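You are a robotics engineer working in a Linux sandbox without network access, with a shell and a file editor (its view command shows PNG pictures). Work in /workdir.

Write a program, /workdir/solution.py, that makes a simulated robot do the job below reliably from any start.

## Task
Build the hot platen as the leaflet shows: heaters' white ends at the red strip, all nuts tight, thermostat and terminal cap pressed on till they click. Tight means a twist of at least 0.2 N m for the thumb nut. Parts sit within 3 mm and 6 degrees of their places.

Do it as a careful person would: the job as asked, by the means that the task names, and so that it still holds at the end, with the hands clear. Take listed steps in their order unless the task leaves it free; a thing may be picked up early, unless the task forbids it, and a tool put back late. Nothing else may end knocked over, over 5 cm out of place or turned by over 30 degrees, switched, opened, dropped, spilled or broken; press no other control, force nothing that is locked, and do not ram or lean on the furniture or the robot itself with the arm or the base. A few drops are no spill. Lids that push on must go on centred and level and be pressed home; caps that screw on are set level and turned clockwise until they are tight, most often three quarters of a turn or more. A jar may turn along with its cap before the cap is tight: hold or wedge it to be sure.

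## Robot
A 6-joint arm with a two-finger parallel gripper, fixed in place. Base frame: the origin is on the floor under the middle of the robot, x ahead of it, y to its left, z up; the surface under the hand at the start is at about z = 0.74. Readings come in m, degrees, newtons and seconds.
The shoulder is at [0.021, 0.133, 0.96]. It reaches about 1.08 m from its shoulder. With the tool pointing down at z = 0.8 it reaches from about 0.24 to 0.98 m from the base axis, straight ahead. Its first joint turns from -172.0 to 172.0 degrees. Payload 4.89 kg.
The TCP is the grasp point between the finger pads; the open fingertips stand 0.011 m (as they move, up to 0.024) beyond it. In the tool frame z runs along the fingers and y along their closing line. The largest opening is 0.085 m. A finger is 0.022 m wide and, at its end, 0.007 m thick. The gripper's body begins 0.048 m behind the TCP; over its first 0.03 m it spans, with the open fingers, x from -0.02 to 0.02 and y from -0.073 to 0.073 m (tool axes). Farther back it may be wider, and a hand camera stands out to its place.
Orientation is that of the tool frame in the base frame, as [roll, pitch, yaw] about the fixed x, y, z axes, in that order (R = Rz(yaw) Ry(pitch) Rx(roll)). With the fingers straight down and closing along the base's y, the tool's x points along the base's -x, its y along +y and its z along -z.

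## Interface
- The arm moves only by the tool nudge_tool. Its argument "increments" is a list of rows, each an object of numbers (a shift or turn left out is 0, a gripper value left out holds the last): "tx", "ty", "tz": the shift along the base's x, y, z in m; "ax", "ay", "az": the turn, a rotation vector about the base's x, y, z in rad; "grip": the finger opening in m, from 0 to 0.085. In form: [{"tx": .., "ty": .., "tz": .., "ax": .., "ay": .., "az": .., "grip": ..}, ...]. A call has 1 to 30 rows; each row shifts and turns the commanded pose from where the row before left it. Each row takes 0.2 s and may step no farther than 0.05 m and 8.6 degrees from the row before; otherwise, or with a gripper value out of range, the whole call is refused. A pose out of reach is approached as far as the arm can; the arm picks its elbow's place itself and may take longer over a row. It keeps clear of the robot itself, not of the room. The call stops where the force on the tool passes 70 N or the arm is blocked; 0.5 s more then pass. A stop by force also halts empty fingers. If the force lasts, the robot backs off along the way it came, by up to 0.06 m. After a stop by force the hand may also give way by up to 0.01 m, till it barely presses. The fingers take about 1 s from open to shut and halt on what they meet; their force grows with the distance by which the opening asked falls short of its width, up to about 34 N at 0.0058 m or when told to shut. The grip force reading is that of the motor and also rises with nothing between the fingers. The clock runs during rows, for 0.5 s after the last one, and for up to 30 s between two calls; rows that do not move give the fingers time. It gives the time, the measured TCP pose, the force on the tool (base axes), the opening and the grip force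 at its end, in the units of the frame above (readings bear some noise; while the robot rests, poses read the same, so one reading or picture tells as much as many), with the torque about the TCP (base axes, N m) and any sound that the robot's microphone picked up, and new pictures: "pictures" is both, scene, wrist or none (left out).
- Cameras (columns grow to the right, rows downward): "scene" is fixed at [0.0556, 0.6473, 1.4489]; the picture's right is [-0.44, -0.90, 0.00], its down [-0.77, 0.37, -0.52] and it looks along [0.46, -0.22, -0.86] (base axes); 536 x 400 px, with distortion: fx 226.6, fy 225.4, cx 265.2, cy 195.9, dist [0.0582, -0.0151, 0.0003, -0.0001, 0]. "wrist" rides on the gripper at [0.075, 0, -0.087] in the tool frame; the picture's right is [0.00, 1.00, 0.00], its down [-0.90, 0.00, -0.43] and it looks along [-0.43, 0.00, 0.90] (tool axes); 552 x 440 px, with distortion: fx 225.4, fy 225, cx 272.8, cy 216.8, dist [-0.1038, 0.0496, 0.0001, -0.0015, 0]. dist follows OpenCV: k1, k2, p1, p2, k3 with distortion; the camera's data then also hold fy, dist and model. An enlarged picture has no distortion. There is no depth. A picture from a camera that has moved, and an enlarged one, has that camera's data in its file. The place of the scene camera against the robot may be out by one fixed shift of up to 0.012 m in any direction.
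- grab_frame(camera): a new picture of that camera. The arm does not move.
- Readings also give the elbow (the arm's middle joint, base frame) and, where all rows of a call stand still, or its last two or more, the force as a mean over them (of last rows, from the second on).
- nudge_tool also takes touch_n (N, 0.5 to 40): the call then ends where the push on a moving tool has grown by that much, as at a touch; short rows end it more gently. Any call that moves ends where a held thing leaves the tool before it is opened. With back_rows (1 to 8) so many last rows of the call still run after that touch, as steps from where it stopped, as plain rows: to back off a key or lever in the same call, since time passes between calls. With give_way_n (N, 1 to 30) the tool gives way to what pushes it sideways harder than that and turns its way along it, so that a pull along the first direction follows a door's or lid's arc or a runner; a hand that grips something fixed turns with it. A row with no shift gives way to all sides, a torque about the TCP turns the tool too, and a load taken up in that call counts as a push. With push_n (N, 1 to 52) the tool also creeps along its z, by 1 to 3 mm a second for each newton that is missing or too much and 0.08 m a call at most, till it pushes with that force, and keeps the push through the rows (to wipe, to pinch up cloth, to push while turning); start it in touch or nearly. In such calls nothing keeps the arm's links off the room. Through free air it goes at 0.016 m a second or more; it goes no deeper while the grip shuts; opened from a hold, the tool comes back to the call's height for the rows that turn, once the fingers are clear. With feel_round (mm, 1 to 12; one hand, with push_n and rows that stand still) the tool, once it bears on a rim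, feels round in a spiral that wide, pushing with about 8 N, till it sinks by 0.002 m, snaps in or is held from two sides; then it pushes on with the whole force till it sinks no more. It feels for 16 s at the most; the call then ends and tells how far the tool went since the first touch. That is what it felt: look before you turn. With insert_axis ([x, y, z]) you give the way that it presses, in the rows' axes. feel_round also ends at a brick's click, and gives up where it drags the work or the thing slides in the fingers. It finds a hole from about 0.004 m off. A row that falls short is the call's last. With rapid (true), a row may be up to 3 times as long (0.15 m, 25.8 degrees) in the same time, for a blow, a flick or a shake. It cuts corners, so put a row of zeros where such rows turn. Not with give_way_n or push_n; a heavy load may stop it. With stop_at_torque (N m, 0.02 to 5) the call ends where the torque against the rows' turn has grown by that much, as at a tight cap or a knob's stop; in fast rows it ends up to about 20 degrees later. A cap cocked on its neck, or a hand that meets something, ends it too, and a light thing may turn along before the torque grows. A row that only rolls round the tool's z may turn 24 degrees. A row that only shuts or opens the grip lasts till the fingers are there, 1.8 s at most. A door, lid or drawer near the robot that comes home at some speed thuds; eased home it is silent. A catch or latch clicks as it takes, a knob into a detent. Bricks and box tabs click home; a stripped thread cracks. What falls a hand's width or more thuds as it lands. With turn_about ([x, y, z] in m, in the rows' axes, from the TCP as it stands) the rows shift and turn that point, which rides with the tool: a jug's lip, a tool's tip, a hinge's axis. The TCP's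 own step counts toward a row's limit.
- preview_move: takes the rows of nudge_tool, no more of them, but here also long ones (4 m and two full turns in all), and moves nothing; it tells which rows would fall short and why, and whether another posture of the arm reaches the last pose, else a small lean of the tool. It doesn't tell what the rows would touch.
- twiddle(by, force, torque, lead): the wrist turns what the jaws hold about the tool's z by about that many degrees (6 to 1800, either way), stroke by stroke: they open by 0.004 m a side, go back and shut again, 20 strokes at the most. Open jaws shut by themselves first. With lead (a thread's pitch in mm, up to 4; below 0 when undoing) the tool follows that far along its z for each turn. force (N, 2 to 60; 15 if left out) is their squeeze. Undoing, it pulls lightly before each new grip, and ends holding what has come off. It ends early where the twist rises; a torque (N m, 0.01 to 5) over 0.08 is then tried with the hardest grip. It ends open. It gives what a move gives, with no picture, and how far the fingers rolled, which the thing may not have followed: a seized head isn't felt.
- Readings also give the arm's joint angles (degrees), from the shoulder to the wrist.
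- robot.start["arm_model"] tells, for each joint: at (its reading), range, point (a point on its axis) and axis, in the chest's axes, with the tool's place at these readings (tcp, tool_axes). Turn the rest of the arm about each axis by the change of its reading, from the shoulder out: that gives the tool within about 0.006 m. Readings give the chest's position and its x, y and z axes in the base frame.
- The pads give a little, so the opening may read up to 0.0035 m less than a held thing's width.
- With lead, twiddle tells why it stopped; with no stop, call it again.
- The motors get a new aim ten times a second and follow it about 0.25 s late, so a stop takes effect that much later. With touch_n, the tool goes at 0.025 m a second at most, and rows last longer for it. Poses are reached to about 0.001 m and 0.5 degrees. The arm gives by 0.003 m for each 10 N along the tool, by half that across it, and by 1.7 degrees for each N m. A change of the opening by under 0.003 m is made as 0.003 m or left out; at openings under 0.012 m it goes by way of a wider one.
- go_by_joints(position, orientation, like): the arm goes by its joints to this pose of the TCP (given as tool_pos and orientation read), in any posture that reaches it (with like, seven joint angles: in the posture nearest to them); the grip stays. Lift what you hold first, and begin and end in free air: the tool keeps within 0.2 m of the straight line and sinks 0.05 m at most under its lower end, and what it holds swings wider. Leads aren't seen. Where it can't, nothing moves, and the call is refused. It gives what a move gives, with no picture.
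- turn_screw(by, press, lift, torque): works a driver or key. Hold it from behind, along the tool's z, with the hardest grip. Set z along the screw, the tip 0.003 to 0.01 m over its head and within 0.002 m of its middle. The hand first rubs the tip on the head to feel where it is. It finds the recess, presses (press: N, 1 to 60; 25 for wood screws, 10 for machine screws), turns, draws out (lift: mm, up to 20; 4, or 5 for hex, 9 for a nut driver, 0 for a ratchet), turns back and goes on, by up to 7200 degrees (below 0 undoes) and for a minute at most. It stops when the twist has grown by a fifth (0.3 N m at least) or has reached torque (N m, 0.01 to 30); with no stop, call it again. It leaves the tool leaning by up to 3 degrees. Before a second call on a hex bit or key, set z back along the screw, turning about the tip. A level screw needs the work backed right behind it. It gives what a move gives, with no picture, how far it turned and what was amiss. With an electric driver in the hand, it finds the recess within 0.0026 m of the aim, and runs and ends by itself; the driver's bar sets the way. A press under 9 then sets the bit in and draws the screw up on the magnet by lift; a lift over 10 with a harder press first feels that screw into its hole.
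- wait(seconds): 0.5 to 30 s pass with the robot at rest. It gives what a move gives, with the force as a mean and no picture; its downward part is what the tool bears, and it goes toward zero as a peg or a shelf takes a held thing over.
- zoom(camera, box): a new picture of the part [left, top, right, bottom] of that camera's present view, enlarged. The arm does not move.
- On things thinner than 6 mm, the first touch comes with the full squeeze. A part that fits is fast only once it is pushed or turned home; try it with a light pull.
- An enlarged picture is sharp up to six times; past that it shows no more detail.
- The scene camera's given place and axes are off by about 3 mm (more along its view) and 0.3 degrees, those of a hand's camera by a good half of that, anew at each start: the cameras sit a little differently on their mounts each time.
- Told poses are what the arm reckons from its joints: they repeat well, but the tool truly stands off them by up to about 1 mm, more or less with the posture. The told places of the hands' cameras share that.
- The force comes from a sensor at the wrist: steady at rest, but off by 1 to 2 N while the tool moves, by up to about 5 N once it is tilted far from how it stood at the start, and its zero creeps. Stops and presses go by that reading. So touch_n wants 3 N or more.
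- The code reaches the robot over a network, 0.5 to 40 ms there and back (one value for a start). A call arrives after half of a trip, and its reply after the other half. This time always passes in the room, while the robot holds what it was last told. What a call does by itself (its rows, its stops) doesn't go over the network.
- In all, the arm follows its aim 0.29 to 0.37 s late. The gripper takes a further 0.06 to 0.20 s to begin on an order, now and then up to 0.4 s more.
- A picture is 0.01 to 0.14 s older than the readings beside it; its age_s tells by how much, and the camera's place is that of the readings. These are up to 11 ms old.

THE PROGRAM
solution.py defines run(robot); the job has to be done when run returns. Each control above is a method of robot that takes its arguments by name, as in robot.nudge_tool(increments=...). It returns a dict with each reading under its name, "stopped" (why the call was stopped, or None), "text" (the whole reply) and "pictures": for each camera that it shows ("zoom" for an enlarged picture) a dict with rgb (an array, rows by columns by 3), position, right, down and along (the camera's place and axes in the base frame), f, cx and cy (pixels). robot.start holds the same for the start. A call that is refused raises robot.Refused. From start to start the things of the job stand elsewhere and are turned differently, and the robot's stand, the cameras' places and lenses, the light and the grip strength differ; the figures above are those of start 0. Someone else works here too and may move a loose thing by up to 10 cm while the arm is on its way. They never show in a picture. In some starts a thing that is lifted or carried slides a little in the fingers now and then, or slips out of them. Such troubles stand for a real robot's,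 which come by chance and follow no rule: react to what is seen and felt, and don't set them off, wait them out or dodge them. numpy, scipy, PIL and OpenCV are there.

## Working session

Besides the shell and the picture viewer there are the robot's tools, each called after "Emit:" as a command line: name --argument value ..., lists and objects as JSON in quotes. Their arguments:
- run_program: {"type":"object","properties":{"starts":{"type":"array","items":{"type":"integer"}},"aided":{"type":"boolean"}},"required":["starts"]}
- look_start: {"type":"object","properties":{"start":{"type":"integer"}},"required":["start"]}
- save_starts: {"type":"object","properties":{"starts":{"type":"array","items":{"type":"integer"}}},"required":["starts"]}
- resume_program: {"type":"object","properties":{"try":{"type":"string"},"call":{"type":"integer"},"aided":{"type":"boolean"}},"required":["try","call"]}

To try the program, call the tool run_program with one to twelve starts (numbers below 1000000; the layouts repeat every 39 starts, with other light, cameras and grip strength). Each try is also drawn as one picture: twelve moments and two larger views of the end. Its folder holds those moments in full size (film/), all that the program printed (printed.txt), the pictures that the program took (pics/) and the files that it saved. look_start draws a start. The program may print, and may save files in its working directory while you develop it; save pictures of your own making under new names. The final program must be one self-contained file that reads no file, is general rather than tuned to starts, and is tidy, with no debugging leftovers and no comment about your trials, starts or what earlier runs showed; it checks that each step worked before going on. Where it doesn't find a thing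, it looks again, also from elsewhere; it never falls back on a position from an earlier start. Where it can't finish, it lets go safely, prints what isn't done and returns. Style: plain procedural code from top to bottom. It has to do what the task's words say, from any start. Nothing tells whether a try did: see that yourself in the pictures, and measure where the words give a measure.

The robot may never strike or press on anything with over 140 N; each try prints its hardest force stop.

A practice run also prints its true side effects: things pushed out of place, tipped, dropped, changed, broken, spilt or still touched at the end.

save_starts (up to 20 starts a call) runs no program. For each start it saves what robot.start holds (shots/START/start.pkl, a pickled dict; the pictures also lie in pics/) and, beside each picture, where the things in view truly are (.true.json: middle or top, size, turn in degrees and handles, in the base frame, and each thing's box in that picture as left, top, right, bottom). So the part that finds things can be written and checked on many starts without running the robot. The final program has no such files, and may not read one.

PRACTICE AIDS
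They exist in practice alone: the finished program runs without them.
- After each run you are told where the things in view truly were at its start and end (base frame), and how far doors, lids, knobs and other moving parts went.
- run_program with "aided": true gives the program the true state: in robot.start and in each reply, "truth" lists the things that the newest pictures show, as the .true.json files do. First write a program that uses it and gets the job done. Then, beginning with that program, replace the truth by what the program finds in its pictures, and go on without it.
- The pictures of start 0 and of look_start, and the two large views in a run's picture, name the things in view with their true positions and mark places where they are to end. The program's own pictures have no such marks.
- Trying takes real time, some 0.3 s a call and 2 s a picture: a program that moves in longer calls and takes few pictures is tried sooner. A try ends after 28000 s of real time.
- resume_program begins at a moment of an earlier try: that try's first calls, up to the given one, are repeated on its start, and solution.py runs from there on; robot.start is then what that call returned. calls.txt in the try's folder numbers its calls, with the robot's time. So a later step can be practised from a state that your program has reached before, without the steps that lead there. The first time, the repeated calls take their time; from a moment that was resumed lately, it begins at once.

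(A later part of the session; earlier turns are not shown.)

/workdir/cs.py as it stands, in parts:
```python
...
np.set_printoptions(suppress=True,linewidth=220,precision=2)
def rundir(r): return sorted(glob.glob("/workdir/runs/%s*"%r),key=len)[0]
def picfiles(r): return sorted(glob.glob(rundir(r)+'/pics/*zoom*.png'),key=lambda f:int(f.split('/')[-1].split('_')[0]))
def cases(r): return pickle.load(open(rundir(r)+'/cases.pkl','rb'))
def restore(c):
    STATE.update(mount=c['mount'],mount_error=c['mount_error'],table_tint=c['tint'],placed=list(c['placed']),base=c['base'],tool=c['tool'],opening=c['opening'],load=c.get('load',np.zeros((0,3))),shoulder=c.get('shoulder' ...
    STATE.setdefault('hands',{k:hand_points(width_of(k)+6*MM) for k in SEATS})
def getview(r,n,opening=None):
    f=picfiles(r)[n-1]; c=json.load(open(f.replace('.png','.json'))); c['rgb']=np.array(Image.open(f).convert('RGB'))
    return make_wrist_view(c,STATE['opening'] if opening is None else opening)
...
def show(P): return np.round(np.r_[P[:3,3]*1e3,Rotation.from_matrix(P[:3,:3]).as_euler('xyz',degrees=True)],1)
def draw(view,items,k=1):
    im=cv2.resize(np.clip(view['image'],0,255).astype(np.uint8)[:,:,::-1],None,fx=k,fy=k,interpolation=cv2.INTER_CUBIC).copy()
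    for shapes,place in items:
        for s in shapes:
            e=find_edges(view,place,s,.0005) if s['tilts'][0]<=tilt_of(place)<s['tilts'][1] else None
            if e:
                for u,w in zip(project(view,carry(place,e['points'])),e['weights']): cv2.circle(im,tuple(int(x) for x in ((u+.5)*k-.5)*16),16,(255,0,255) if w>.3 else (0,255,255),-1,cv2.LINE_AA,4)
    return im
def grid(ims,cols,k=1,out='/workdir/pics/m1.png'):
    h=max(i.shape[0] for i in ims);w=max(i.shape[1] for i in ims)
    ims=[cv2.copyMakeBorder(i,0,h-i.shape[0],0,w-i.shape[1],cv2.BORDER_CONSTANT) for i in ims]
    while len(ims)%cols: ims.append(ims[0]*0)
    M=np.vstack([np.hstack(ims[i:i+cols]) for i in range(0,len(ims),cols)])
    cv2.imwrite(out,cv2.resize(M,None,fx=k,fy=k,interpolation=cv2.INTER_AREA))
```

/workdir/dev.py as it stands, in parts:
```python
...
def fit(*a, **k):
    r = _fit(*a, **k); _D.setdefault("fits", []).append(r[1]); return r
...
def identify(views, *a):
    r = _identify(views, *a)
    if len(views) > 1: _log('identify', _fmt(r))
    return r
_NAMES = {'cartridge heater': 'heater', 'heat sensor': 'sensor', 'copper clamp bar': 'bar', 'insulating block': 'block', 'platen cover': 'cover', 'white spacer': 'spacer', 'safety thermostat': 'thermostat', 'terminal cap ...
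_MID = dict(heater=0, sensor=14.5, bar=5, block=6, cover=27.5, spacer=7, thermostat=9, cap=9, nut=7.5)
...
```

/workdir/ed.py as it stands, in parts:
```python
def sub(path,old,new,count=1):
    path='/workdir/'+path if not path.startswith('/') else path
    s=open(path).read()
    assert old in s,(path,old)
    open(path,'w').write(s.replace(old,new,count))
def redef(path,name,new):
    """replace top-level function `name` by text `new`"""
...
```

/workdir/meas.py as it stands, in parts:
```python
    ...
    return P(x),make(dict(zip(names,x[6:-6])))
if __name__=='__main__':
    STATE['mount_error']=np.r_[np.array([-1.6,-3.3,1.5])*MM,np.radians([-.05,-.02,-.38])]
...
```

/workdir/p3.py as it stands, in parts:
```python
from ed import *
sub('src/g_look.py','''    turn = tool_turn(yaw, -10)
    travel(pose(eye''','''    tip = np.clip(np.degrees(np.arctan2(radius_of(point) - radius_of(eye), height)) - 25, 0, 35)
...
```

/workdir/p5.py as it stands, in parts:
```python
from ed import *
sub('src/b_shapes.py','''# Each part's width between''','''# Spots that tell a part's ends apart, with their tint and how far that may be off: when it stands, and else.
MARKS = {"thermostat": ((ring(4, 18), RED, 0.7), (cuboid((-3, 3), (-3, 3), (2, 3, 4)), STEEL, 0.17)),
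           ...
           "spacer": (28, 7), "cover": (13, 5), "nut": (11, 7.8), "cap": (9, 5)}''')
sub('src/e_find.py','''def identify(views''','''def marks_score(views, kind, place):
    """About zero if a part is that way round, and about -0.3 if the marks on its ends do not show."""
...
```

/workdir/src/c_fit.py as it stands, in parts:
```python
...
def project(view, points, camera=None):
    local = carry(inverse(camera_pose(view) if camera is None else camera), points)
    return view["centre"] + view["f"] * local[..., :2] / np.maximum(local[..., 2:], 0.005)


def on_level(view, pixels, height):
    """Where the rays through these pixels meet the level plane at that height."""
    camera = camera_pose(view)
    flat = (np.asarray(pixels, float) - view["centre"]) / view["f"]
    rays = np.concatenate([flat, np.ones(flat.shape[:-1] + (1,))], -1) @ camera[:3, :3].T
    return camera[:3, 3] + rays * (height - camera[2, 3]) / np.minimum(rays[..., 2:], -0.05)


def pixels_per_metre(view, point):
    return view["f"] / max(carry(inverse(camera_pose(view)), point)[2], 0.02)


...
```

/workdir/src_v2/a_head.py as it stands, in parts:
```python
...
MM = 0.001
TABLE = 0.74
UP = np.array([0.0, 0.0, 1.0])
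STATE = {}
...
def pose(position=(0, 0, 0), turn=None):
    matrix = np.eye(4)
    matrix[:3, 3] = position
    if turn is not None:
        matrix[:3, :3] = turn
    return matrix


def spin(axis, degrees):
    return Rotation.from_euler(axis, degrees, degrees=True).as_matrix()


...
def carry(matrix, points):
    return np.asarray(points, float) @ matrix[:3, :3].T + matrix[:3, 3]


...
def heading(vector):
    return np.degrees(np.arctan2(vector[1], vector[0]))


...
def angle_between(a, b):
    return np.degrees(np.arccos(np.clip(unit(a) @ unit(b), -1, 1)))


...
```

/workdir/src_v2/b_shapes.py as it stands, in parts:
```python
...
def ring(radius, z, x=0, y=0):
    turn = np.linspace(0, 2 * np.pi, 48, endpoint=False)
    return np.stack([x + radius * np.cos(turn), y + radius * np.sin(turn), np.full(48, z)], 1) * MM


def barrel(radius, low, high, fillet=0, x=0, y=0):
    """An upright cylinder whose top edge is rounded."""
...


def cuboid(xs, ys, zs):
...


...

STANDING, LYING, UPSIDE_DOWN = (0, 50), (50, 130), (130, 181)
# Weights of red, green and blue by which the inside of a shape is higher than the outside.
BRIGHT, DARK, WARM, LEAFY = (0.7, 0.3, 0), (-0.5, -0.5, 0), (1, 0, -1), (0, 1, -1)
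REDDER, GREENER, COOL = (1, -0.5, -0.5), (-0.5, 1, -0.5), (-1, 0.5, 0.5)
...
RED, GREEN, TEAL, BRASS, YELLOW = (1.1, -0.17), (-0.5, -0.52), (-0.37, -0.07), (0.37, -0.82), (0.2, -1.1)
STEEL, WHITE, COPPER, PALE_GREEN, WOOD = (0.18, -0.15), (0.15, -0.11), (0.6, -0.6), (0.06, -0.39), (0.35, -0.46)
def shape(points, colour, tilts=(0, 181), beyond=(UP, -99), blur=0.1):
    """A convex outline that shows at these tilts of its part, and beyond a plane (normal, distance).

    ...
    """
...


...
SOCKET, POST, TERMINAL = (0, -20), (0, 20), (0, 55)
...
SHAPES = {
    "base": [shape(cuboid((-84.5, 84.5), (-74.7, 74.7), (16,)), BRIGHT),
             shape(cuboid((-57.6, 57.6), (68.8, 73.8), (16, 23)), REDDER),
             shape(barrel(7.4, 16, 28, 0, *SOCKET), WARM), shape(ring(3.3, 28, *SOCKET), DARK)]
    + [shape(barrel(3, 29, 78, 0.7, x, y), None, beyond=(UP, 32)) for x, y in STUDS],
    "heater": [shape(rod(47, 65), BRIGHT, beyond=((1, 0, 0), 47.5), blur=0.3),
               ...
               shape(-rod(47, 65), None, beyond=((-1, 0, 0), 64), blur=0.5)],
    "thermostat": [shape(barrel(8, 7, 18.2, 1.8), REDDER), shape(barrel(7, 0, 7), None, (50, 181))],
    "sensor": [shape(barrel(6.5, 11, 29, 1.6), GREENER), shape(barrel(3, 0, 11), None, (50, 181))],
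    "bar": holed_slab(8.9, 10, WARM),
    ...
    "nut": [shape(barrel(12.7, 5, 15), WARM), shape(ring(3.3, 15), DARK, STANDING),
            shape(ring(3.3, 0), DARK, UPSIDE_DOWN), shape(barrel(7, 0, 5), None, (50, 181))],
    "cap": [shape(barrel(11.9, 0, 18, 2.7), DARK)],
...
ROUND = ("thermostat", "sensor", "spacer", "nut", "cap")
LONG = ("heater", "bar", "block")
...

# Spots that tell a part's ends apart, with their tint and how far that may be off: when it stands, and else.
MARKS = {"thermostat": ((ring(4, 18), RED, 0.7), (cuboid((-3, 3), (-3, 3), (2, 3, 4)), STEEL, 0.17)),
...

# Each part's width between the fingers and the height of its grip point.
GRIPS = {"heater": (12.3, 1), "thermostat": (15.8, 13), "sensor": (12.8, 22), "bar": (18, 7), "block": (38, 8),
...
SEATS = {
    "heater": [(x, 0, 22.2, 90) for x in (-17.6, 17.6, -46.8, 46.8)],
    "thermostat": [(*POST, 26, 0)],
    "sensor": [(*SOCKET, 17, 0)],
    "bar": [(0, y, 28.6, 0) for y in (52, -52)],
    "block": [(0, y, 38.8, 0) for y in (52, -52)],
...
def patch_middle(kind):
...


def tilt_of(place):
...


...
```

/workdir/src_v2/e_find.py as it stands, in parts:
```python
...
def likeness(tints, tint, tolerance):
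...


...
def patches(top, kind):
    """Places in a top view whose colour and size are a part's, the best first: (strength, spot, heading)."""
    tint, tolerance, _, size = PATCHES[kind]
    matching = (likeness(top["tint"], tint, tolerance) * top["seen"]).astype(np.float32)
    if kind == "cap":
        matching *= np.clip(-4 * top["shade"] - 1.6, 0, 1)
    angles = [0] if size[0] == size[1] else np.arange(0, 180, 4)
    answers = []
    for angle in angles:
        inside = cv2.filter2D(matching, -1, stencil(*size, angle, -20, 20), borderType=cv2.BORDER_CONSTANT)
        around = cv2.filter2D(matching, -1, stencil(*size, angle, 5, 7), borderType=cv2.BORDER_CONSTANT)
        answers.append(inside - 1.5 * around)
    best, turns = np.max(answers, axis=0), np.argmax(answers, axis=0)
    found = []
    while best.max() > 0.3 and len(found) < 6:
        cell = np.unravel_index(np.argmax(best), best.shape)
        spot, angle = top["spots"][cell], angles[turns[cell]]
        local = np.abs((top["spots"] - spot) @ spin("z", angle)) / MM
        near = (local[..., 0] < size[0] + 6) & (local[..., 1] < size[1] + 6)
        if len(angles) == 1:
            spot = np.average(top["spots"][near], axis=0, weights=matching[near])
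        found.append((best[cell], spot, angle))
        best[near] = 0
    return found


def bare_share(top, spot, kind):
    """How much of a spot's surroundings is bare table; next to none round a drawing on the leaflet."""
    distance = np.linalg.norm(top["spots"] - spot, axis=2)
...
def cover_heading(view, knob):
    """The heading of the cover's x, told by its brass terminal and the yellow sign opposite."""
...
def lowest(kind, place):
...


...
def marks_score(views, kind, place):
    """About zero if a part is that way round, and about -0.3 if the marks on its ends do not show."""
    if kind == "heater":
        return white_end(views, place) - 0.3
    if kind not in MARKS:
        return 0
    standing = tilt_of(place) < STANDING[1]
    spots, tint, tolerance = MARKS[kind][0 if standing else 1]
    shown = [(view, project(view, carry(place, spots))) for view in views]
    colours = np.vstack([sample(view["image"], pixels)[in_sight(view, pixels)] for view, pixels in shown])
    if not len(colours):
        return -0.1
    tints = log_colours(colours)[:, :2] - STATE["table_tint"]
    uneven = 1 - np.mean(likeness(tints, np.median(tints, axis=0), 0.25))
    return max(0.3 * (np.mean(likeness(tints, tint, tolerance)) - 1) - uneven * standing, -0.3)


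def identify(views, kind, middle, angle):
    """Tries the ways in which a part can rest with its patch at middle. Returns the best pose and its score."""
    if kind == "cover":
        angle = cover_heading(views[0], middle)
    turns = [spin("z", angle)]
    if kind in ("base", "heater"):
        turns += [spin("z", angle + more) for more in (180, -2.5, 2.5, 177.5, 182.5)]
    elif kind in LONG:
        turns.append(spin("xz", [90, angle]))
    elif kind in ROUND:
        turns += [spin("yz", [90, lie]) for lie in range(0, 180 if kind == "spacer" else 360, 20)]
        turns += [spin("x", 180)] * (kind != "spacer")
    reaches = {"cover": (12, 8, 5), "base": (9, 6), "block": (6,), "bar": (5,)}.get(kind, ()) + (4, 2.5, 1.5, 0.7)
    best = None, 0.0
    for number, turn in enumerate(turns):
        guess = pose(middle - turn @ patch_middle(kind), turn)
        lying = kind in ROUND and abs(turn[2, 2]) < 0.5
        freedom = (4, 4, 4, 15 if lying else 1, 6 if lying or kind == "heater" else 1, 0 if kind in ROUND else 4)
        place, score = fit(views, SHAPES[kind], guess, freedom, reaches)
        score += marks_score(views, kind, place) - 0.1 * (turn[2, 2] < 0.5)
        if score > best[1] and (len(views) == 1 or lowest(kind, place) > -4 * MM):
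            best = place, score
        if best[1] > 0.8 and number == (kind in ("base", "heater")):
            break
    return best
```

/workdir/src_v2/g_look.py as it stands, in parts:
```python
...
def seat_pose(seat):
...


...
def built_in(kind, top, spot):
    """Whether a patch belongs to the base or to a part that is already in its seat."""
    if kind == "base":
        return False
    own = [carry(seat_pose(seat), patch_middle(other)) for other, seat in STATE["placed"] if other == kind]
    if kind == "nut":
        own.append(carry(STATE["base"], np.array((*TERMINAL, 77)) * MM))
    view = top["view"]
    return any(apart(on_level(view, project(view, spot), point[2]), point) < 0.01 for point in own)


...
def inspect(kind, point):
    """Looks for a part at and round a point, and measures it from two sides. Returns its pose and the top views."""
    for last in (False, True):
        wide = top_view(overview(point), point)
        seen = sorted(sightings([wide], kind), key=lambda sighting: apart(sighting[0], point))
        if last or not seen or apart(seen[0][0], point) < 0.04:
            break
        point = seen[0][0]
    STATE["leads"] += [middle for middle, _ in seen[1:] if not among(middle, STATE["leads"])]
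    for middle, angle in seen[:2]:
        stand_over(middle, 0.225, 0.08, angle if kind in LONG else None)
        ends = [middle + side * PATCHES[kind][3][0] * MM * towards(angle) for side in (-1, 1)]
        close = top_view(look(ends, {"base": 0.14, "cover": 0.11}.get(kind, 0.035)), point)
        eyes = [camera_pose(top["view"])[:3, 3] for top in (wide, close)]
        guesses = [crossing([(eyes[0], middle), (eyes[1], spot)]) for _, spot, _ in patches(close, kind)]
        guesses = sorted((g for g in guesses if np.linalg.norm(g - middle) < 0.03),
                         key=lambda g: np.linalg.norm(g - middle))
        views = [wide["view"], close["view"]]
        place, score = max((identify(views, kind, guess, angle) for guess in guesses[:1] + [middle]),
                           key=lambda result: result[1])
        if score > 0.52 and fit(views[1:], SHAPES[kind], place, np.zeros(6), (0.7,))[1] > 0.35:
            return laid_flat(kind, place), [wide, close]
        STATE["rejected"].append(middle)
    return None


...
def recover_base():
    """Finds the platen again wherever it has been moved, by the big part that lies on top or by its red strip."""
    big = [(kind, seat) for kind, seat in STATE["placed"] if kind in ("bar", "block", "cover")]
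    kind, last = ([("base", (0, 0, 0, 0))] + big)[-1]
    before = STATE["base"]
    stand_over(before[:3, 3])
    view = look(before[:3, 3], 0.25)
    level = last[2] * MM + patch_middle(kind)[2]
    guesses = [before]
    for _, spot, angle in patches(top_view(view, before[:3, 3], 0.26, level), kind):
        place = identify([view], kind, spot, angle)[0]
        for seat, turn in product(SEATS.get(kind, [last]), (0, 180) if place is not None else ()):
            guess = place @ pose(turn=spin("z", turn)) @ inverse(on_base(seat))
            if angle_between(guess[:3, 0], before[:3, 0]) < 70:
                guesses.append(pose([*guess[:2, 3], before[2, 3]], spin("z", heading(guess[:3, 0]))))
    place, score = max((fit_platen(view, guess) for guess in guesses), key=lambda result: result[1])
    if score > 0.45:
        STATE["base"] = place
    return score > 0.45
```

View /workdir/pics/m1.png

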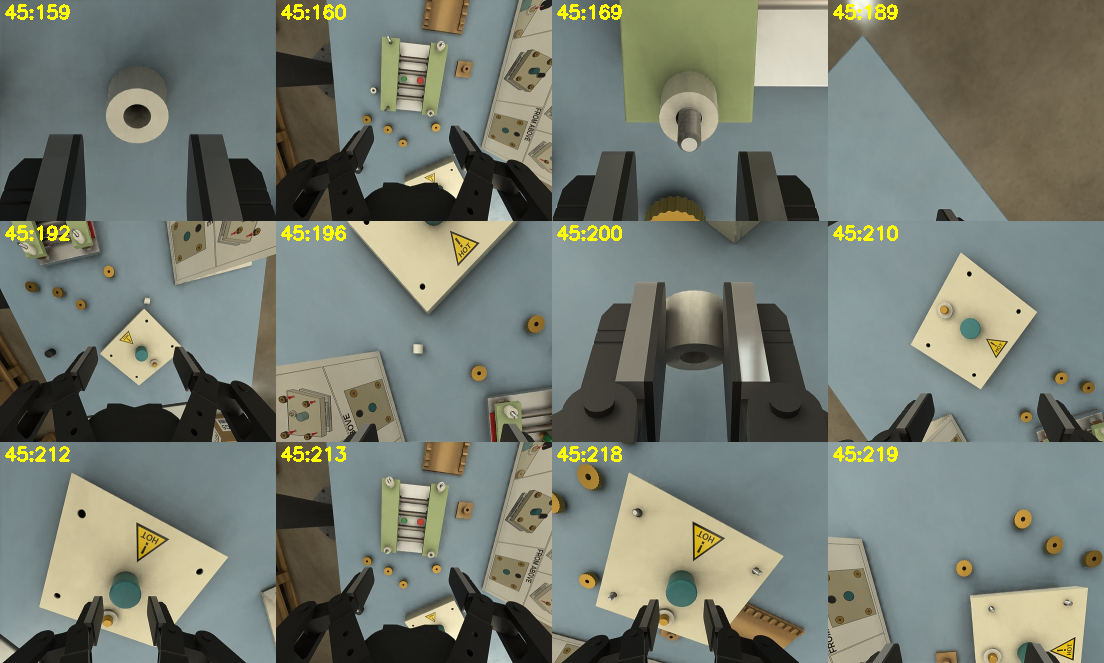

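```bash
cd /workdir && cat > t20.py <<'EOF'
exec(open('cs.py').read())
import sys
def res(r,p): return [c for c in cases(r) if c['name']=='inspect' and c['pic']==p][0]
ims=[]
def crop(v,kind,P,n=44):
    k=max(1,int(round(5000/pixels_per_metre(v,P[:3,3])))); im=draw(v,[(SHAPES[kind],P)],k); c=np.int32(project(v,carry(P,patch_middle(kind)))*k)
    im=cv2.copyMakeBorder(im,200,200,200,200,cv2.BORDER_CONSTANT); h=int(.022*pixels_per_metre(v,P[:3,3])*k); return cv2.resize(im[200+c[1]-h:200+c[1]+h,200+c[0]-h:200+c[0]+h],(220,220))
for r,kind,pg,ps in (('020_start45','thermostat',90,(67,68,89,90)),('020_start50','sensor',102,(81,101,102)),('020_start91','sensor',94,(72,93,94)),('020_start50','nut',229,(228,229)),('020_start87','nut',None,(252,253)),('020_start96','thermostat',None,(55,56)),('020_start45','nut',229,(228,229))):
    c=res(r,pg or ps[-1]); restore(c); P=c['result']
    if P is None and kind=='nut':
        V=[getview(r,p,.085) for p in ps]; P,s=identify(V,kind,np.array([.995,.169,.753]),0); print(s)
    elif P is None: P=pose([.638,.520,.758],spin('x',180))
    for p in ps:
        v=getview(r,p,.085); Q,s=fit([v],SHAPES[kind],P,(1,1,1,2,2,0),(1.5,.7)); ims.append(crop(v,kind,Q))
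        print(r,kind,p,'fit %.2f marks %.2f'%(s,marks_score([v],kind,Q)),'ident %.2f'%identify([v],kind,on_level(v,project(v,carry(P,patch_middle(kind))),TABLE+max(.012,patch_middle(kind)[2])),0)[1],'ppm %.0f'%pixels_per_metre(v,P[:3,3]))
grid(ims,6)
EOF
python t20.py
```

```text
020_start45 thermostat 67 fit 0.39 marks -0.10 ident 0.27 ppm 1277
020_start45 thermostat 68 fit 0.71 marks -0.04 ident 0.60 ppm 3302
020_start45 thermostat 89 fit 0.80 marks 0.00 ident 0.75 ppm 1184
020_start45 thermostat 90 fit 0.72 marks -0.04 ident 0.59 ppm 3308
020_start50 sensor 81 fit 0.71 marks 0.00 ident 0.40 ppm 1257
020_start50 sensor 101 fit 0.60 marks 0.00 ident 0.45 ppm 1175
020_start50 sensor 102 fit 0.85 marks 0.00 ident 0.53 ppm 3439
020_start91 sensor 72 fit 0.69 marks -0.02 ident 0.42 ppm 1211
020_start91 sensor 93 fit 0.68 marks -0.01 ident 0.38 ppm 1220
020_start91 sensor 94 fit 0.87 marks 0.00 ident 0.59 ppm 3204
020_start50 nut 228 fit 0.87 marks 0.00 ident 0.77 ppm 1249
020_start50 nut 229 fit 0.69 marks 0.00 ident 0.55 ppm 3564
0.441648888100621
020_start87 nut 252 fit 0.62 marks 0.00 ident 0.55 ppm 1209
020_start87 nut 253 fit 0.57 marks 0.00 ident 0.47 ppm 3761
020_start96 thermostat 55 fit 0.64 marks 0.00 ident 0.79 ppm 1206
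020_start96 thermostat 56 fit 0.66 marks 0.00 ident 0.59 ppm 1086
020_start45 nut 228 fit 0.63 marks 0.00 ident 0.86 ppm 1270
020_start45 nut 229 fit 0.69 marks 0.00 ident 0.69 ppm 3267
```

View /workdir/pics/m1.png

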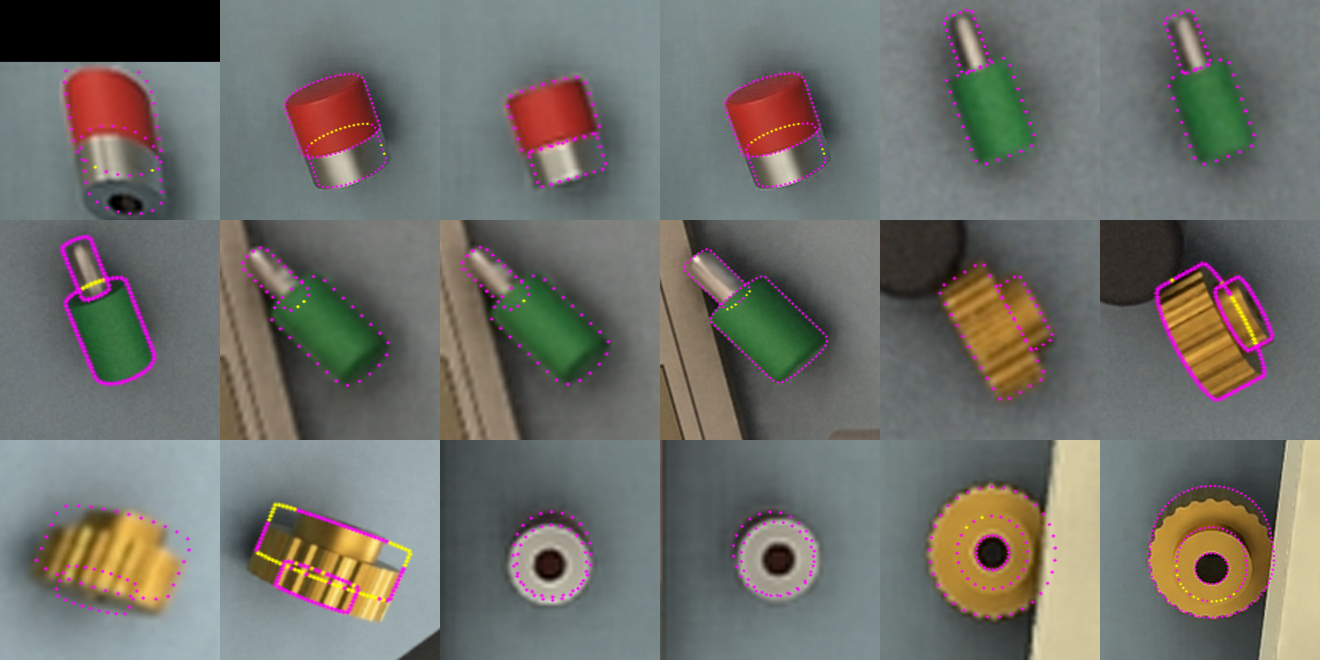

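```bash
cd /workdir && python - <<'EOF'
from ed import *
sub('src/b_shapes.py','''STANDING, LYING, UPSIDE_DOWN = (0, 50), (50, 130), (130, 181)''','''STANDING, LYING, UPSIDE_DOWN, TOPPLED = (0, 50), (50, 130), (130, 181), (50, 181)''')
sub('src/b_shapes.py','''    "thermostat": [shape(barrel(8, 7, 18.2, 1.8), REDDER), shape(barrel(7, 0, 7), None, (50, 181))],
    "sensor": [shape(barrel(6.5, 11, 29, 1.6), GREENER), shape(barrel(3, 0, 11), None, (50, 181))],''',
'''    "thermostat": [shape(barrel(8, 7, 18.2, 1.8), REDDER), shape(barrel(7.7, 0, 7), None, TOPPLED, (-UP, -6.5)),
                   shape(ring(3.2, 0), DARK, UPSIDE_DOWN)],
    "sensor": [shape(barrel(6.5, 11, 29, 1.6), GREENER), shape(barrel(3, 0, 11), None, TOPPLED, (-UP, -10.5))],''')
sub('src/b_shapes.py','shape(barrel(7, 0, 5), None, (50, 181))]','shape(barrel(7, 0, 5), WARM, LYING, (-UP, -4.5))]')
s=open('src/b_shapes.py').read()
a=s.index('# Spots that tell'); b=s.index("# Each part's width")
s=s[:a]+'''# What tells a part's ends apart at some tilts: spots, their tint, how far that may be off, the share that shows it.
MARKS = {
    "thermostat": {STANDING: (ring(4, 18), RED, 0.7, 1), LYING: (cuboid((-3, 3), (-3, 3), (2, 3, 4)), STEEL, 0.17, 1),
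                   UPSIDE_DOWN: (ring(8, 13), RED, 0.8, 0.1)},
    "sensor": {STANDING: (np.vstack([ring(radius, 29) for radius in (1, 2.5, 4)]), GREEN, 0.5, 1),
               TOPPLED: (cuboid((0,), (0,), range(2, 9)), STEEL, 0.17, 1)},
}

'''+s[b:]
open('src/b_shapes.py','w').write(s)
sub('src/e_find.py','''    standing = tilt_of(place) < STANDING[1]
    spots, tint, tolerance = MARKS[kind][0 if standing else 1]
''','''    tilt = tilt_of(place)
    spots, tint, tolerance, share = next(marks for (low, high), marks in MARKS[kind].items() if low <= tilt < high)
''')
sub('src/e_find.py','''    uneven = 1 - np.mean(likeness(tints, np.median(tints, axis=0), 0.25))
    return max(0.3 * (np.mean(likeness(tints, tint, tolerance)) - 1) - uneven * standing, -0.3)''',
'''    uneven = 1 - np.mean(likeness(tints, np.median(tints, axis=0), 0.25)) if tilt < STANDING[1] else 0
    return np.clip(0.3 * (np.mean(likeness(tints, tint, tolerance)) / share - 1) - uneven, -0.3, 0)''')
sub('src/e_find.py','''        best[near] = 0
    return found
''','''        best[near] = 0
    if kind == "thermostat":
        # Upside down it shows nothing but its steel foot, and looks like a spacer.
        found += [(strength / 3, spot, angle) for strength, spot, angle in patches(top, "spacer")]
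    return found
''')
redef('src/e_find.py','identify','''
def identify(views, kind, middle, angle):
    """Tries the ways in which a part can rest with its patch at middle. Returns the best pose and its score."""
    if kind == "cover":
        angle = cover_heading(views[0], middle)
    turns = [spin("z", angle)]
    if kind in ("base", "heater"):
        turns += [spin("z", angle + more) for more in (180, -2.5, 2.5, 177.5, 182.5)]
    elif kind in LONG:
        turns.append(spin("xz", [90, angle]))
    elif kind in ROUND:
        turns += [spin("yz", [90, lie]) for lie in range(0, 180 if kind == "spacer" else 360, 20)]
        turns += [spin("x", 180)] * (kind != "spacer")

    def attempt(guess):
        lying = kind in ROUND and abs(guess[2, 2]) < 0.5
        freedom = (4, 4, 4, 15 if lying else 1, 6 if lying or kind == "heater" else 1, 0 if kind in ROUND else 4)
        reaches = {"cover": (12, 8, 5), "base": (9, 6), "block": (6,), "bar": (5,)}.get(kind, ()) + (4, 2.5, 1.5, 0.7)
        place, score = fit(views, SHAPES[kind], guess, freedom, reaches)
        sunk = len(views) > 1 and lowest(kind, place) < -4 * MM
        return place, 0.0 if sunk else score + marks_score(views, kind, place)

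    def merit(result):
        return result[1] - 0.1 * (tilt_of(result[0]) > STANDING[1])

    results = []
    for turn in turns:
        results.append(attempt(pose(middle - turn @ patch_middle(kind), turn)))
        if len(results) == 1 + (kind in ("base", "heater")) and max(map(merit, results)) > 0.8:
            return max(results, key=merit)
    results += [attempt(place) for place, _ in sorted(results, key=merit)[-3:]]
    return max(results, key=merit)
''')
sub('src/g_look.py','''        own.append(carry(STATE["base"], np.array((*TERMINAL, 77)) * MM))
''','''        own.append(carry(STATE["base"], np.array((*TERMINAL, 77)) * MM))
    if kind == "thermostat":
        own += [*carry(STATE["base"], cuboid(range(-56, 57, 8), (71,), (20,))), carry(seat_pose(SEATS[kind][0]), 0 * UP)]
''')
sub('src/g_look.py','''        if score > 0.52 and fit(views[1:], SHAPES[kind], place, np.zeros(6), (0.7,))[1] > 0.35:
''','''        borne_out = fit(views[1:], SHAPES[kind], place, np.zeros(6), (0.7,))[1] > 0.35
        if score > 0.52 and borne_out and marks_score(views, kind, place) > -0.2:
''')
sub('src/g_look.py','''        place = identify([view], kind, spot, angle)[0]
        for seat, turn in product(SEATS.get(kind, [last]), (0, 180) if place is not None else ()):''','''        place = identify([view], kind, spot, angle)[0]
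        for seat, turn in product(SEATS.get(kind, [last]), (0, 180)):''')
EOF
cat > bench.py <<'EOF'
"""replays inspect() on saved picture pairs: bench.py RUN... ; prints only changes/anomalies"""
exec(open('cs.py').read())
import sys,time
def replay(r,c,point=None):
    restore(c); STATE['opening']=.085; V=[getview(r,c['pic']-1,.085),getview(r,c['pic'],.085)]
    global look,stand_over,overview
    def overview(p): return V[0]
    def stand_over(*a): pass
    def look(*a): return V[1]
    kind=c['args'][0]
    if point is None: point=carry(c['result'],patch_middle(kind))
    sc=[]; _id=identify
    def spy(views,*a):
        res=_id(views,*a); sc.append((len(views),round(float(res[1]),2))); return res
    globals()['identify']=spy
    try: f=inspect(kind,point)
    finally: globals()['identify']=_id
    return f and f[0],sc
if __name__=='__main__':
  for d in sorted(sum([glob.glob('/workdir/runs/%s*'%p) for p in sys.argv[2:]],[])):
    r=d.split('/')[-1]; out=[]
    for c in cases(r):
        if c['name']!='inspect' or c['result'] is None: continue
        kind=c['args'][0]
        if not eval(sys.argv[1],dict(globals(),kind=kind,tilt=tilt_of(c['result']),c=c)): continue
        P,sc=replay(r,c)
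        if P is None: out.append('%s p%d LOST %s'%(kind,c['pic'],sc[:5])); continue
        ax=2 if kind in ROUND else 0
        da=angle_between(P[:3,ax],c['result'][:3,ax]); da=min(da,180-da) if kind in('spacer','bar','block') else da
        t=c['truth']; dt=np.abs(carry(P,[0,0,dict(heater=0,sensor=14.5,bar=5,block=6,cover=27.5,spacer=7,thermostat=9,cap=9,nut=7.5).get(kind,0)*MM])-t['centre']).max()*1e3 if t else -1
        out.append('%s%d:%.2f/%.2f%s%s'%(kind[:2],c['pic'],max(s for n,s in sc if n==1),max(s for n,s in sc if n==2),' TURN%d'%da if da>4 else '',' ERR%.1f'%dt if dt>2 else ''))
    print(r[4:],' '.join(out))
EOF
time python bench.py "tilt>50 and c['pic'] not in range(234,310)" 020 019_start17 019_start2 019_start9
cat > t21.py <<'EOF'
import sys; sys.argv=['x']; src=open('bench.py').read(); exec(src[:src.index("if __name__")])
for r,p,pt in (('020_start45',68,(.692,.534)),('020_start87',253,(.995,.169)),('020_start96',56,(.638,.520))):
    c=[c for c in cases(r) if c['name']=='inspect' and c['pic']==p][0]; P,sc=replay(r,c,np.array([*pt,.75])); print(r,P is not None and (show(P),heading(P[:3,2])),sc)
EOF
python t21.py 2>&1 | grep -v -i "warn\|def show"
```

```text
start17 se59:0.47/0.87 se67:0.61/0.70
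start2 ca188:1.00/1.00 ca192:1.00/1.00
start9 nu154:1.00/0.95
start18 se91:0.51/0.81
start19 sp133:0.83/1.00 sp139:0.77/0.96
start45 th90:0.98/0.90 sp191:0.83/1.00 sp197:0.83/1.00 nu229:0.86/0.88
start50 th59:0.97/0.77 se76:0.65/0.85 se102:0.58/0.81 sp169:0.87/1.00 sp187:0.87/0.99 sp193:0.83/1.00 nu229:0.95/0.79
start58 ba108:1.00/1.00 ba111:1.00/0.99 ba114:1.00/0.98 ba118:1.00/1.00 ba121:1.00/0.97 ERR2.1 ba124:0.97/0.99 ba127:1.00/0.99 ba130:1.00/0.97 ERR2.2 ba134:1.00/0.99 ba137:1.00/0.99 ba140:1.00/1.00 ba143:1.00/0.99 ba146:1.00/1.00
start87 sp106:0.83/1.00 ERR2.2 sp112:0.83/1.00 sp118:0.83/0.92 ERR3.1 sp124:0.83/1.00 sp130:0.83/1.00 sp136:0.83/0.99 ERR2.4 sp162:0.99/0.90 sp168:0.94/1.00 ERR2.2 nu203:0.79/0.77
start91 se94:0.61/0.84 se100:0.54/0.88 sp172:0.90/1.00 sp178:0.83/1.00 sp188:0.83/1.00 sp194:0.83/1.00
start96 
020_start45 (array([685.4, 542.1, 750.4, 177.1,  89.5, 142.9]), np.float64(-34.15132320060787)) [(1, 0.48), (1, 0.73), (1, 0.75), (1, 0.36), (1, 0.45), (1, 0.37), (1, 0.25), (2, 0.74), (2, 0.74)]
020_start87 (array([ 995. ,  173.6,  756.1,    0.3,   86.9, -100.3]), np.float64(-100.58017770244504)) [(1, 0.72), (2, 0.64), (2, 0.5)]
020_start96 (array([ 637. ,  520.5,  762.7, -179.7,    0.3,    0. ]), np.float64(136.37475514827548)) [(1, 0.73), (1, 0.87), (1, 0.29), (1, 0.28), (1, 0.5), (2, 0.88), (2, 0.88)]
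real	0m32.683s
user	0m32.528s
sys	0m0.187s
```

```bash
cd /workdir && ls && wc -l src/*.py && cat build.sh && cat src/a_*.py src/b_*.py
```

```text
__pycache__
ba0.py
bench.py
build.sh
cs.py
dev.py
drop.py
ed.py
exp1.py
exp2.py
exp3.py
exp_head.py
geo.py
lg.sh
lib0.py
meas.py
meas2.py
modeA.py
mont.py
mount1.npy
off.py
p1.py
p2.py
p3.py
p4.py
p5.py
pics
pm.py
pq.py
runs
shots
slips.py
sm.py
solution.py
src
src_v1
src_v2
start0
stop_nut.py
t1.py
t10.py
t11.py
t12.py
t13.py
t14.py
t15.py
t16.py
t17.py
t18.py
t19.py
t2.py
t20.py
t21.py
t3.py
t4.py
t5.py
t6.py
t7.py
t8.py
t9.py
   70 src/a_head.py
  161 src/b_shapes.py
  166 src/c_fit.py
   17 src/d_view.py
  165 src/e_find.py
  174 src/f_arm.py
  251 src/g_look.py
  191 src/h_plan.py
  337 src/i_job.py
 1532 total
#!/bin/bash
cd /workdir
cat src/*.py > solution.py
for extra in "$@"; do cat $extra.py >> solution.py; done
python -m py_compile solution.py && wc -l solution.py
"""Builds the hot platen: heaters, thermostat, sensor, bars, blocks, spacers, cover, nuts, cap."""
from itertools import product

import cv2
import numpy as np
from scipy import ndimage
from scipy.spatial.transform import Rotation

MM = 0.001
TABLE = 0.74
UP = np.array([0.0, 0.0, 1.0])
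STATE = {}


# ---------------------------------------------------------------- poses (4 x 4 matrices)

def pose(position=(0, 0, 0), turn=None):
    matrix = np.eye(4)
    matrix[:3, 3] = position
    if turn is not None:
        matrix[:3, :3] = turn
    return matrix


def spin(axis, degrees):
    return Rotation.from_euler(axis, degrees, degrees=True).as_matrix()


def twist(six):
    """The pose of a shift (first three) and a rotation vector (last three)."""
    return pose(six[:3], cv2.Rodrigues(np.array(six[3:6], float))[0])


def inverse(matrix):
    return pose(-matrix[:3, :3].T @ matrix[:3, 3], matrix[:3, :3].T)


def carry(matrix, points):
    return np.asarray(points, float) @ matrix[:3, :3].T + matrix[:3, 3]


def shifted(matrix, shift):
    return pose(matrix[:3, 3] + shift, matrix[:3, :3])


def heading(vector):
    return np.degrees(np.arctan2(vector[1], vector[0]))


def towards(degrees):
    return np.array([np.cos(np.radians(degrees)), np.sin(np.radians(degrees)), 0])


def unit(vector):
    return vector / np.linalg.norm(vector)


def angle_between(a, b):
    return np.degrees(np.arccos(np.clip(unit(a) @ unit(b), -1, 1)))


def apart(a, b):
    """The level distance between two points."""
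    return np.linalg.norm((a - b)[:2])


def among(point, others):
    return any(apart(point, other) < 0.015 for other in others)


# ---------------------------------------------------------------- shapes of the parts (given in mm)

def ring(radius, z, x=0, y=0):
    turn = np.linspace(0, 2 * np.pi, 48, endpoint=False)
    return np.stack([x + radius * np.cos(turn), y + radius * np.sin(turn), np.full(48, z)], 1) * MM


def barrel(radius, low, high, fillet=0, x=0, y=0):
    """An upright cylinder whose top edge is rounded."""
    top = [ring(radius - fillet * (1 - np.cos(a)), high - fillet * (1 - np.sin(a)), x, y)
           for a in np.linspace(0, np.pi / 2, 4 if fillet else 1)]
    return np.vstack([ring(radius, low, x, y)] + top)


def cuboid(xs, ys, zs):
    return np.array([(x, y, z) for x in xs for y in ys for z in zs], float) * MM


def rod(start, end, fillet=1):
    """A length of a heater, along x."""
    return barrel(6.2, start, end, fillet) @ spin("y", 90).T


STANDING, LYING, UPSIDE_DOWN, TOPPLED = (0, 50), (50, 130), (130, 181), (50, 181)
# Weights of red, green and blue by which the inside of a shape is higher than the outside.
BRIGHT, DARK, WARM, LEAFY = (0.7, 0.3, 0), (-0.5, -0.5, 0), (1, 0, -1), (0, 1, -1)
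REDDER, GREENER, COOL = (1, -0.5, -0.5), (-0.5, 1, -0.5), (-1, 0.5, 0.5)
# Tints: the logs of red/green and blue/green, less those of the table.
RED, GREEN, TEAL, BRASS, YELLOW = (1.1, -0.17), (-0.5, -0.52), (-0.37, -0.07), (0.37, -0.82), (0.2, -1.1)
STEEL, WHITE, COPPER, PALE_GREEN, WOOD = (0.18, -0.15), (0.15, -0.11), (0.6, -0.6), (0.06, -0.39), (0.35, -0.46)


def shape(points, colour, tilts=(0, 181), beyond=(UP, -99), blur=0.1):
    """A convex outline that shows at these tilts of its part, and beyond a plane (normal, distance).

    Colour None takes any edge; blur is how much wider or narrower the outline may seem.
    """
    return {"points": points, "colour": colour, "tilts": tilts, "beyond": beyond, "blur": blur * MM}


def holed_slab(half_width, top, colour):
    holes = [shape(ring(3.9, top, x=x), tuple(-c for c in colour), STANDING) for x in (-72, 72)]
    return holes + [shape(cuboid((-80.8, 80.8), (-half_width, half_width), (top,)), colour, STANDING),
                    shape(cuboid((-80.8, 80.8), (half_width,), (0, top)), colour, LYING)]


STUDS = [(-72, 52), (72, -52), (72, 52), (-72, -52)]
SOCKET, POST, TERMINAL = (0, -20), (0, 20), (0, 55)

# A part's origin is the middle of its foot, with z up. The base's y points to the red strip, the cover's y to its
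# terminal. A heater's origin is its middle, and its x points to the white end.
SHAPES = {
    "base": [shape(cuboid((-84.5, 84.5), (-74.7, 74.7), (16,)), BRIGHT),
             shape(cuboid((-57.6, 57.6), (68.8, 73.8), (16, 23)), REDDER),
             shape(barrel(7.4, 16, 28, 0, *SOCKET), WARM), shape(ring(3.3, 28, *SOCKET), DARK)]
    + [shape(barrel(3, 29, 78, 0.7, x, y), None, beyond=(UP, 32)) for x, y in STUDS],
    "heater": [shape(rod(47, 65), BRIGHT, beyond=((1, 0, 0), 47.5), blur=0.3),
               shape(rod(47, 47, 0), None, beyond=(UP, 2.5)), shape(rod(-64.7, 64.7, 0), STEEL, blur=0.5),
               shape(-rod(47, 65), None, beyond=((-1, 0, 0), 64), blur=0.5)],
    "thermostat": [shape(barrel(8, 7, 18.2, 1.8), REDDER), shape(barrel(7.7, 0, 7), None, TOPPLED, (-UP, -6.5)),
                   shape(ring(3.2, 0), DARK, UPSIDE_DOWN)],
    "sensor": [shape(barrel(6.5, 11, 29, 1.6), GREENER), shape(barrel(3, 0, 11), None, TOPPLED, (-UP, -10.5))],
    "bar": holed_slab(8.9, 10, WARM),
    "block": holed_slab(18.9, 12, LEAFY),
    "spacer": [shape(ring(8, 14), BRIGHT, STANDING), shape(ring(3.5, 14), DARK, STANDING),
               shape(barrel(8, 0, 14), WARM)],
    "cover": [shape(cuboid((-89.8, 89.8), (-79.9, 79.9), (27,)), BRIGHT), shape(barrel(16.8, 27, 55, 1.9), COOL),
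              shape(barrel(6.7, 32, 40, 0.8, *TERMINAL), WARM)] + [shape(ring(3.9, 27, x, y), DARK) for x, y in STUDS],
    "nut": [shape(barrel(12.7, 5, 15), WARM), shape(ring(3.3, 15), DARK, STANDING),
            shape(ring(3.3, 0), DARK, UPSIDE_DOWN), shape(barrel(7, 0, 5), WARM, LYING, (-UP, -4.5))],
    "cap": [shape(barrel(11.9, 0, 18, 2.7), DARK)],
}
ROUND = ("thermostat", "sensor", "spacer", "nut", "cap")
LONG = ("heater", "bar", "block")

# The patch by which a part is spotted: its tint, how far that may be off, its middle, its half length and width.
PATCHES = {
    "base": (RED, 0.55, (0, 71.3, 20), (57, 3)),
    "heater": (STEEL, 0.12, (0, 0, 0), (63, 5)),
    "thermostat": (RED, 0.55, (0, 0, 13), (7, 7)),
    "sensor": (GREEN, 0.4, (0, 0, 20), (6, 6)),
    "bar": (COPPER, 0.17, (0, 0, 5), (79, 8)),
    "block": (PALE_GREEN, 0.15, (0, 0, 6), (79, 18)),
    "spacer": (WHITE, 0.11, (0, 0, 7), (7, 7)),
    "cover": (TEAL, 0.2, (0, 0, 43), (16, 16)),
    "nut": (BRASS, 0.25, (0, 0, 10), (11, 11)),
    "cap": (WHITE, 0.2, (0, 0, 9), (11, 11)),
}

# What tells a part's ends apart at some tilts: spots, their tint, how far that may be off, the share that shows it.
MARKS = {
    "thermostat": {STANDING: (ring(4, 18), RED, 0.7, 1), LYING: (cuboid((-3, 3), (-3, 3), (2, 3, 4)), STEEL, 0.17, 1),
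                   UPSIDE_DOWN: (ring(8, 13), RED, 0.8, 0.1)},
    "sensor": {STANDING: (np.vstack([ring(radius, 29) for radius in (1, 2.5, 4)]), GREEN, 0.5, 1),
               TOPPLED: (cuboid((0,), (0,), range(2, 9)), STEEL, 0.17, 1)},
}

# Each part's width between the fingers and the height of its grip point.
GRIPS = {"heater": (12.3, 1), "thermostat": (15.8, 13), "sensor": (12.8, 22), "bar": (18, 7), "block": (38, 8),
         "spacer": (15.6, 8), "cover": (34, 40), "nut": (25, 11), "cap": (23.8, 10)}

# The leaflet's steps in their order, with the seats on the base (x, y, z, turn).
SEATS = {
    "heater": [(x, 0, 22.2, 90) for x in (-17.6, 17.6, -46.8, 46.8)],
    "thermostat": [(*POST, 26, 0)],
    "sensor": [(*SOCKET, 17, 0)],
    "bar": [(0, y, 28.6, 0) for y in (52, -52)],
    "block": [(0, y, 38.8, 0) for y in (52, -52)],
    "spacer": [(x, y, 51, 0) for x, y in STUDS],
    "cover": [(0, 0, 41, 0)],
    "nut": [(x, y, 68, 0) for x, y in STUDS],
    "cap": [(*TERMINAL, 73, 0)],
}
# How far over its seat a part first meets what it goes on to, and below what height it has found its way.
ENTRIES = {"heater": (10, 4.5), "thermostat": (7, 4), "sensor": (11, 5), "bar": (50, 8), "block": (40, 8),
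           "spacer": (28, 7), "cover": (13, 5), "nut": (11, 7.8), "cap": (9, 5)}
PEGS = {"spacer": shape(barrel(3, 0, 27, 0.7), None, beyond=(UP, 3)),
        "nut": shape(barrel(3, 0, 10, 0.7), None, beyond=(UP, 2)), "cap": shape(barrel(6.7, 0, 8, 0.8), WARM)}
CLICKING = ("thermostat", "cap")
NUT_TORQUE = 0.3

# What the hand has to keep clear of on the bare base.
BASE_SOLIDS = ([cuboid((-85, 85), (-75, 75), (16,)), ring(7.4, 28, *SOCKET), ring(8, 26, *POST), ring(3, 32, *POST)]
               + [cuboid((-58, 58), (31 * side, 74 * side), (25,)) for side in (-1, 1)]
               + [ring(6, 79, x, y) for x, y in STUDS])


def width_of(kind):
    return GRIPS[kind][0] * MM


def points_of(kind):
    return np.vstack([s["points"] for s in SHAPES[kind]] + [[(0, 0, 0)]])


def patch_middle(kind):
    return np.array(PATCHES[kind][2]) * MM


def tilt_of(place):
    return angle_between(place[:3, 2], UP)


def finger_reach(opening):
    """How far the fingertips stand beyond the TCP."""
    return np.interp(opening, [0, 0.016, 0.03, 0.04, 0.05, 0.07, 0.085], [24.2, 24.4, 24, 22.9, 21.3, 16.5, 11.1]) * MM


def hand_pieces(opening):
    """Convex pieces that cover the fingers, their links and the gripper's body, in the tool frame."""
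    half, tip = opening / 2 / MM, finger_reach(opening) / MM
    pieces = [cuboid((-20, 20), (-45, 45), (-75, -47))]
    for side in (np.array([1, 1, 1]), np.array([1, -1, 1])):
        pieces.append(cuboid((-11, 11), (half + 0.3, half + 7.5), (tip - 38, tip)) * side)
        pieces.append(np.vstack([cuboid((-8, 8), (half + 5, half + 12), (tip - 3,)),
                                 cuboid((-8, 8), (half + 5, half + 17), (tip - 15, tip - 40))]) * side)
        pieces.append(np.vstack([cuboid((-19, 19), (half + 2, half + 19), (tip - 32,)),
                                 cuboid((-19, 19), (min(half + 2, 8), half + 40), (-47,))]) * side)
    return pieces
```

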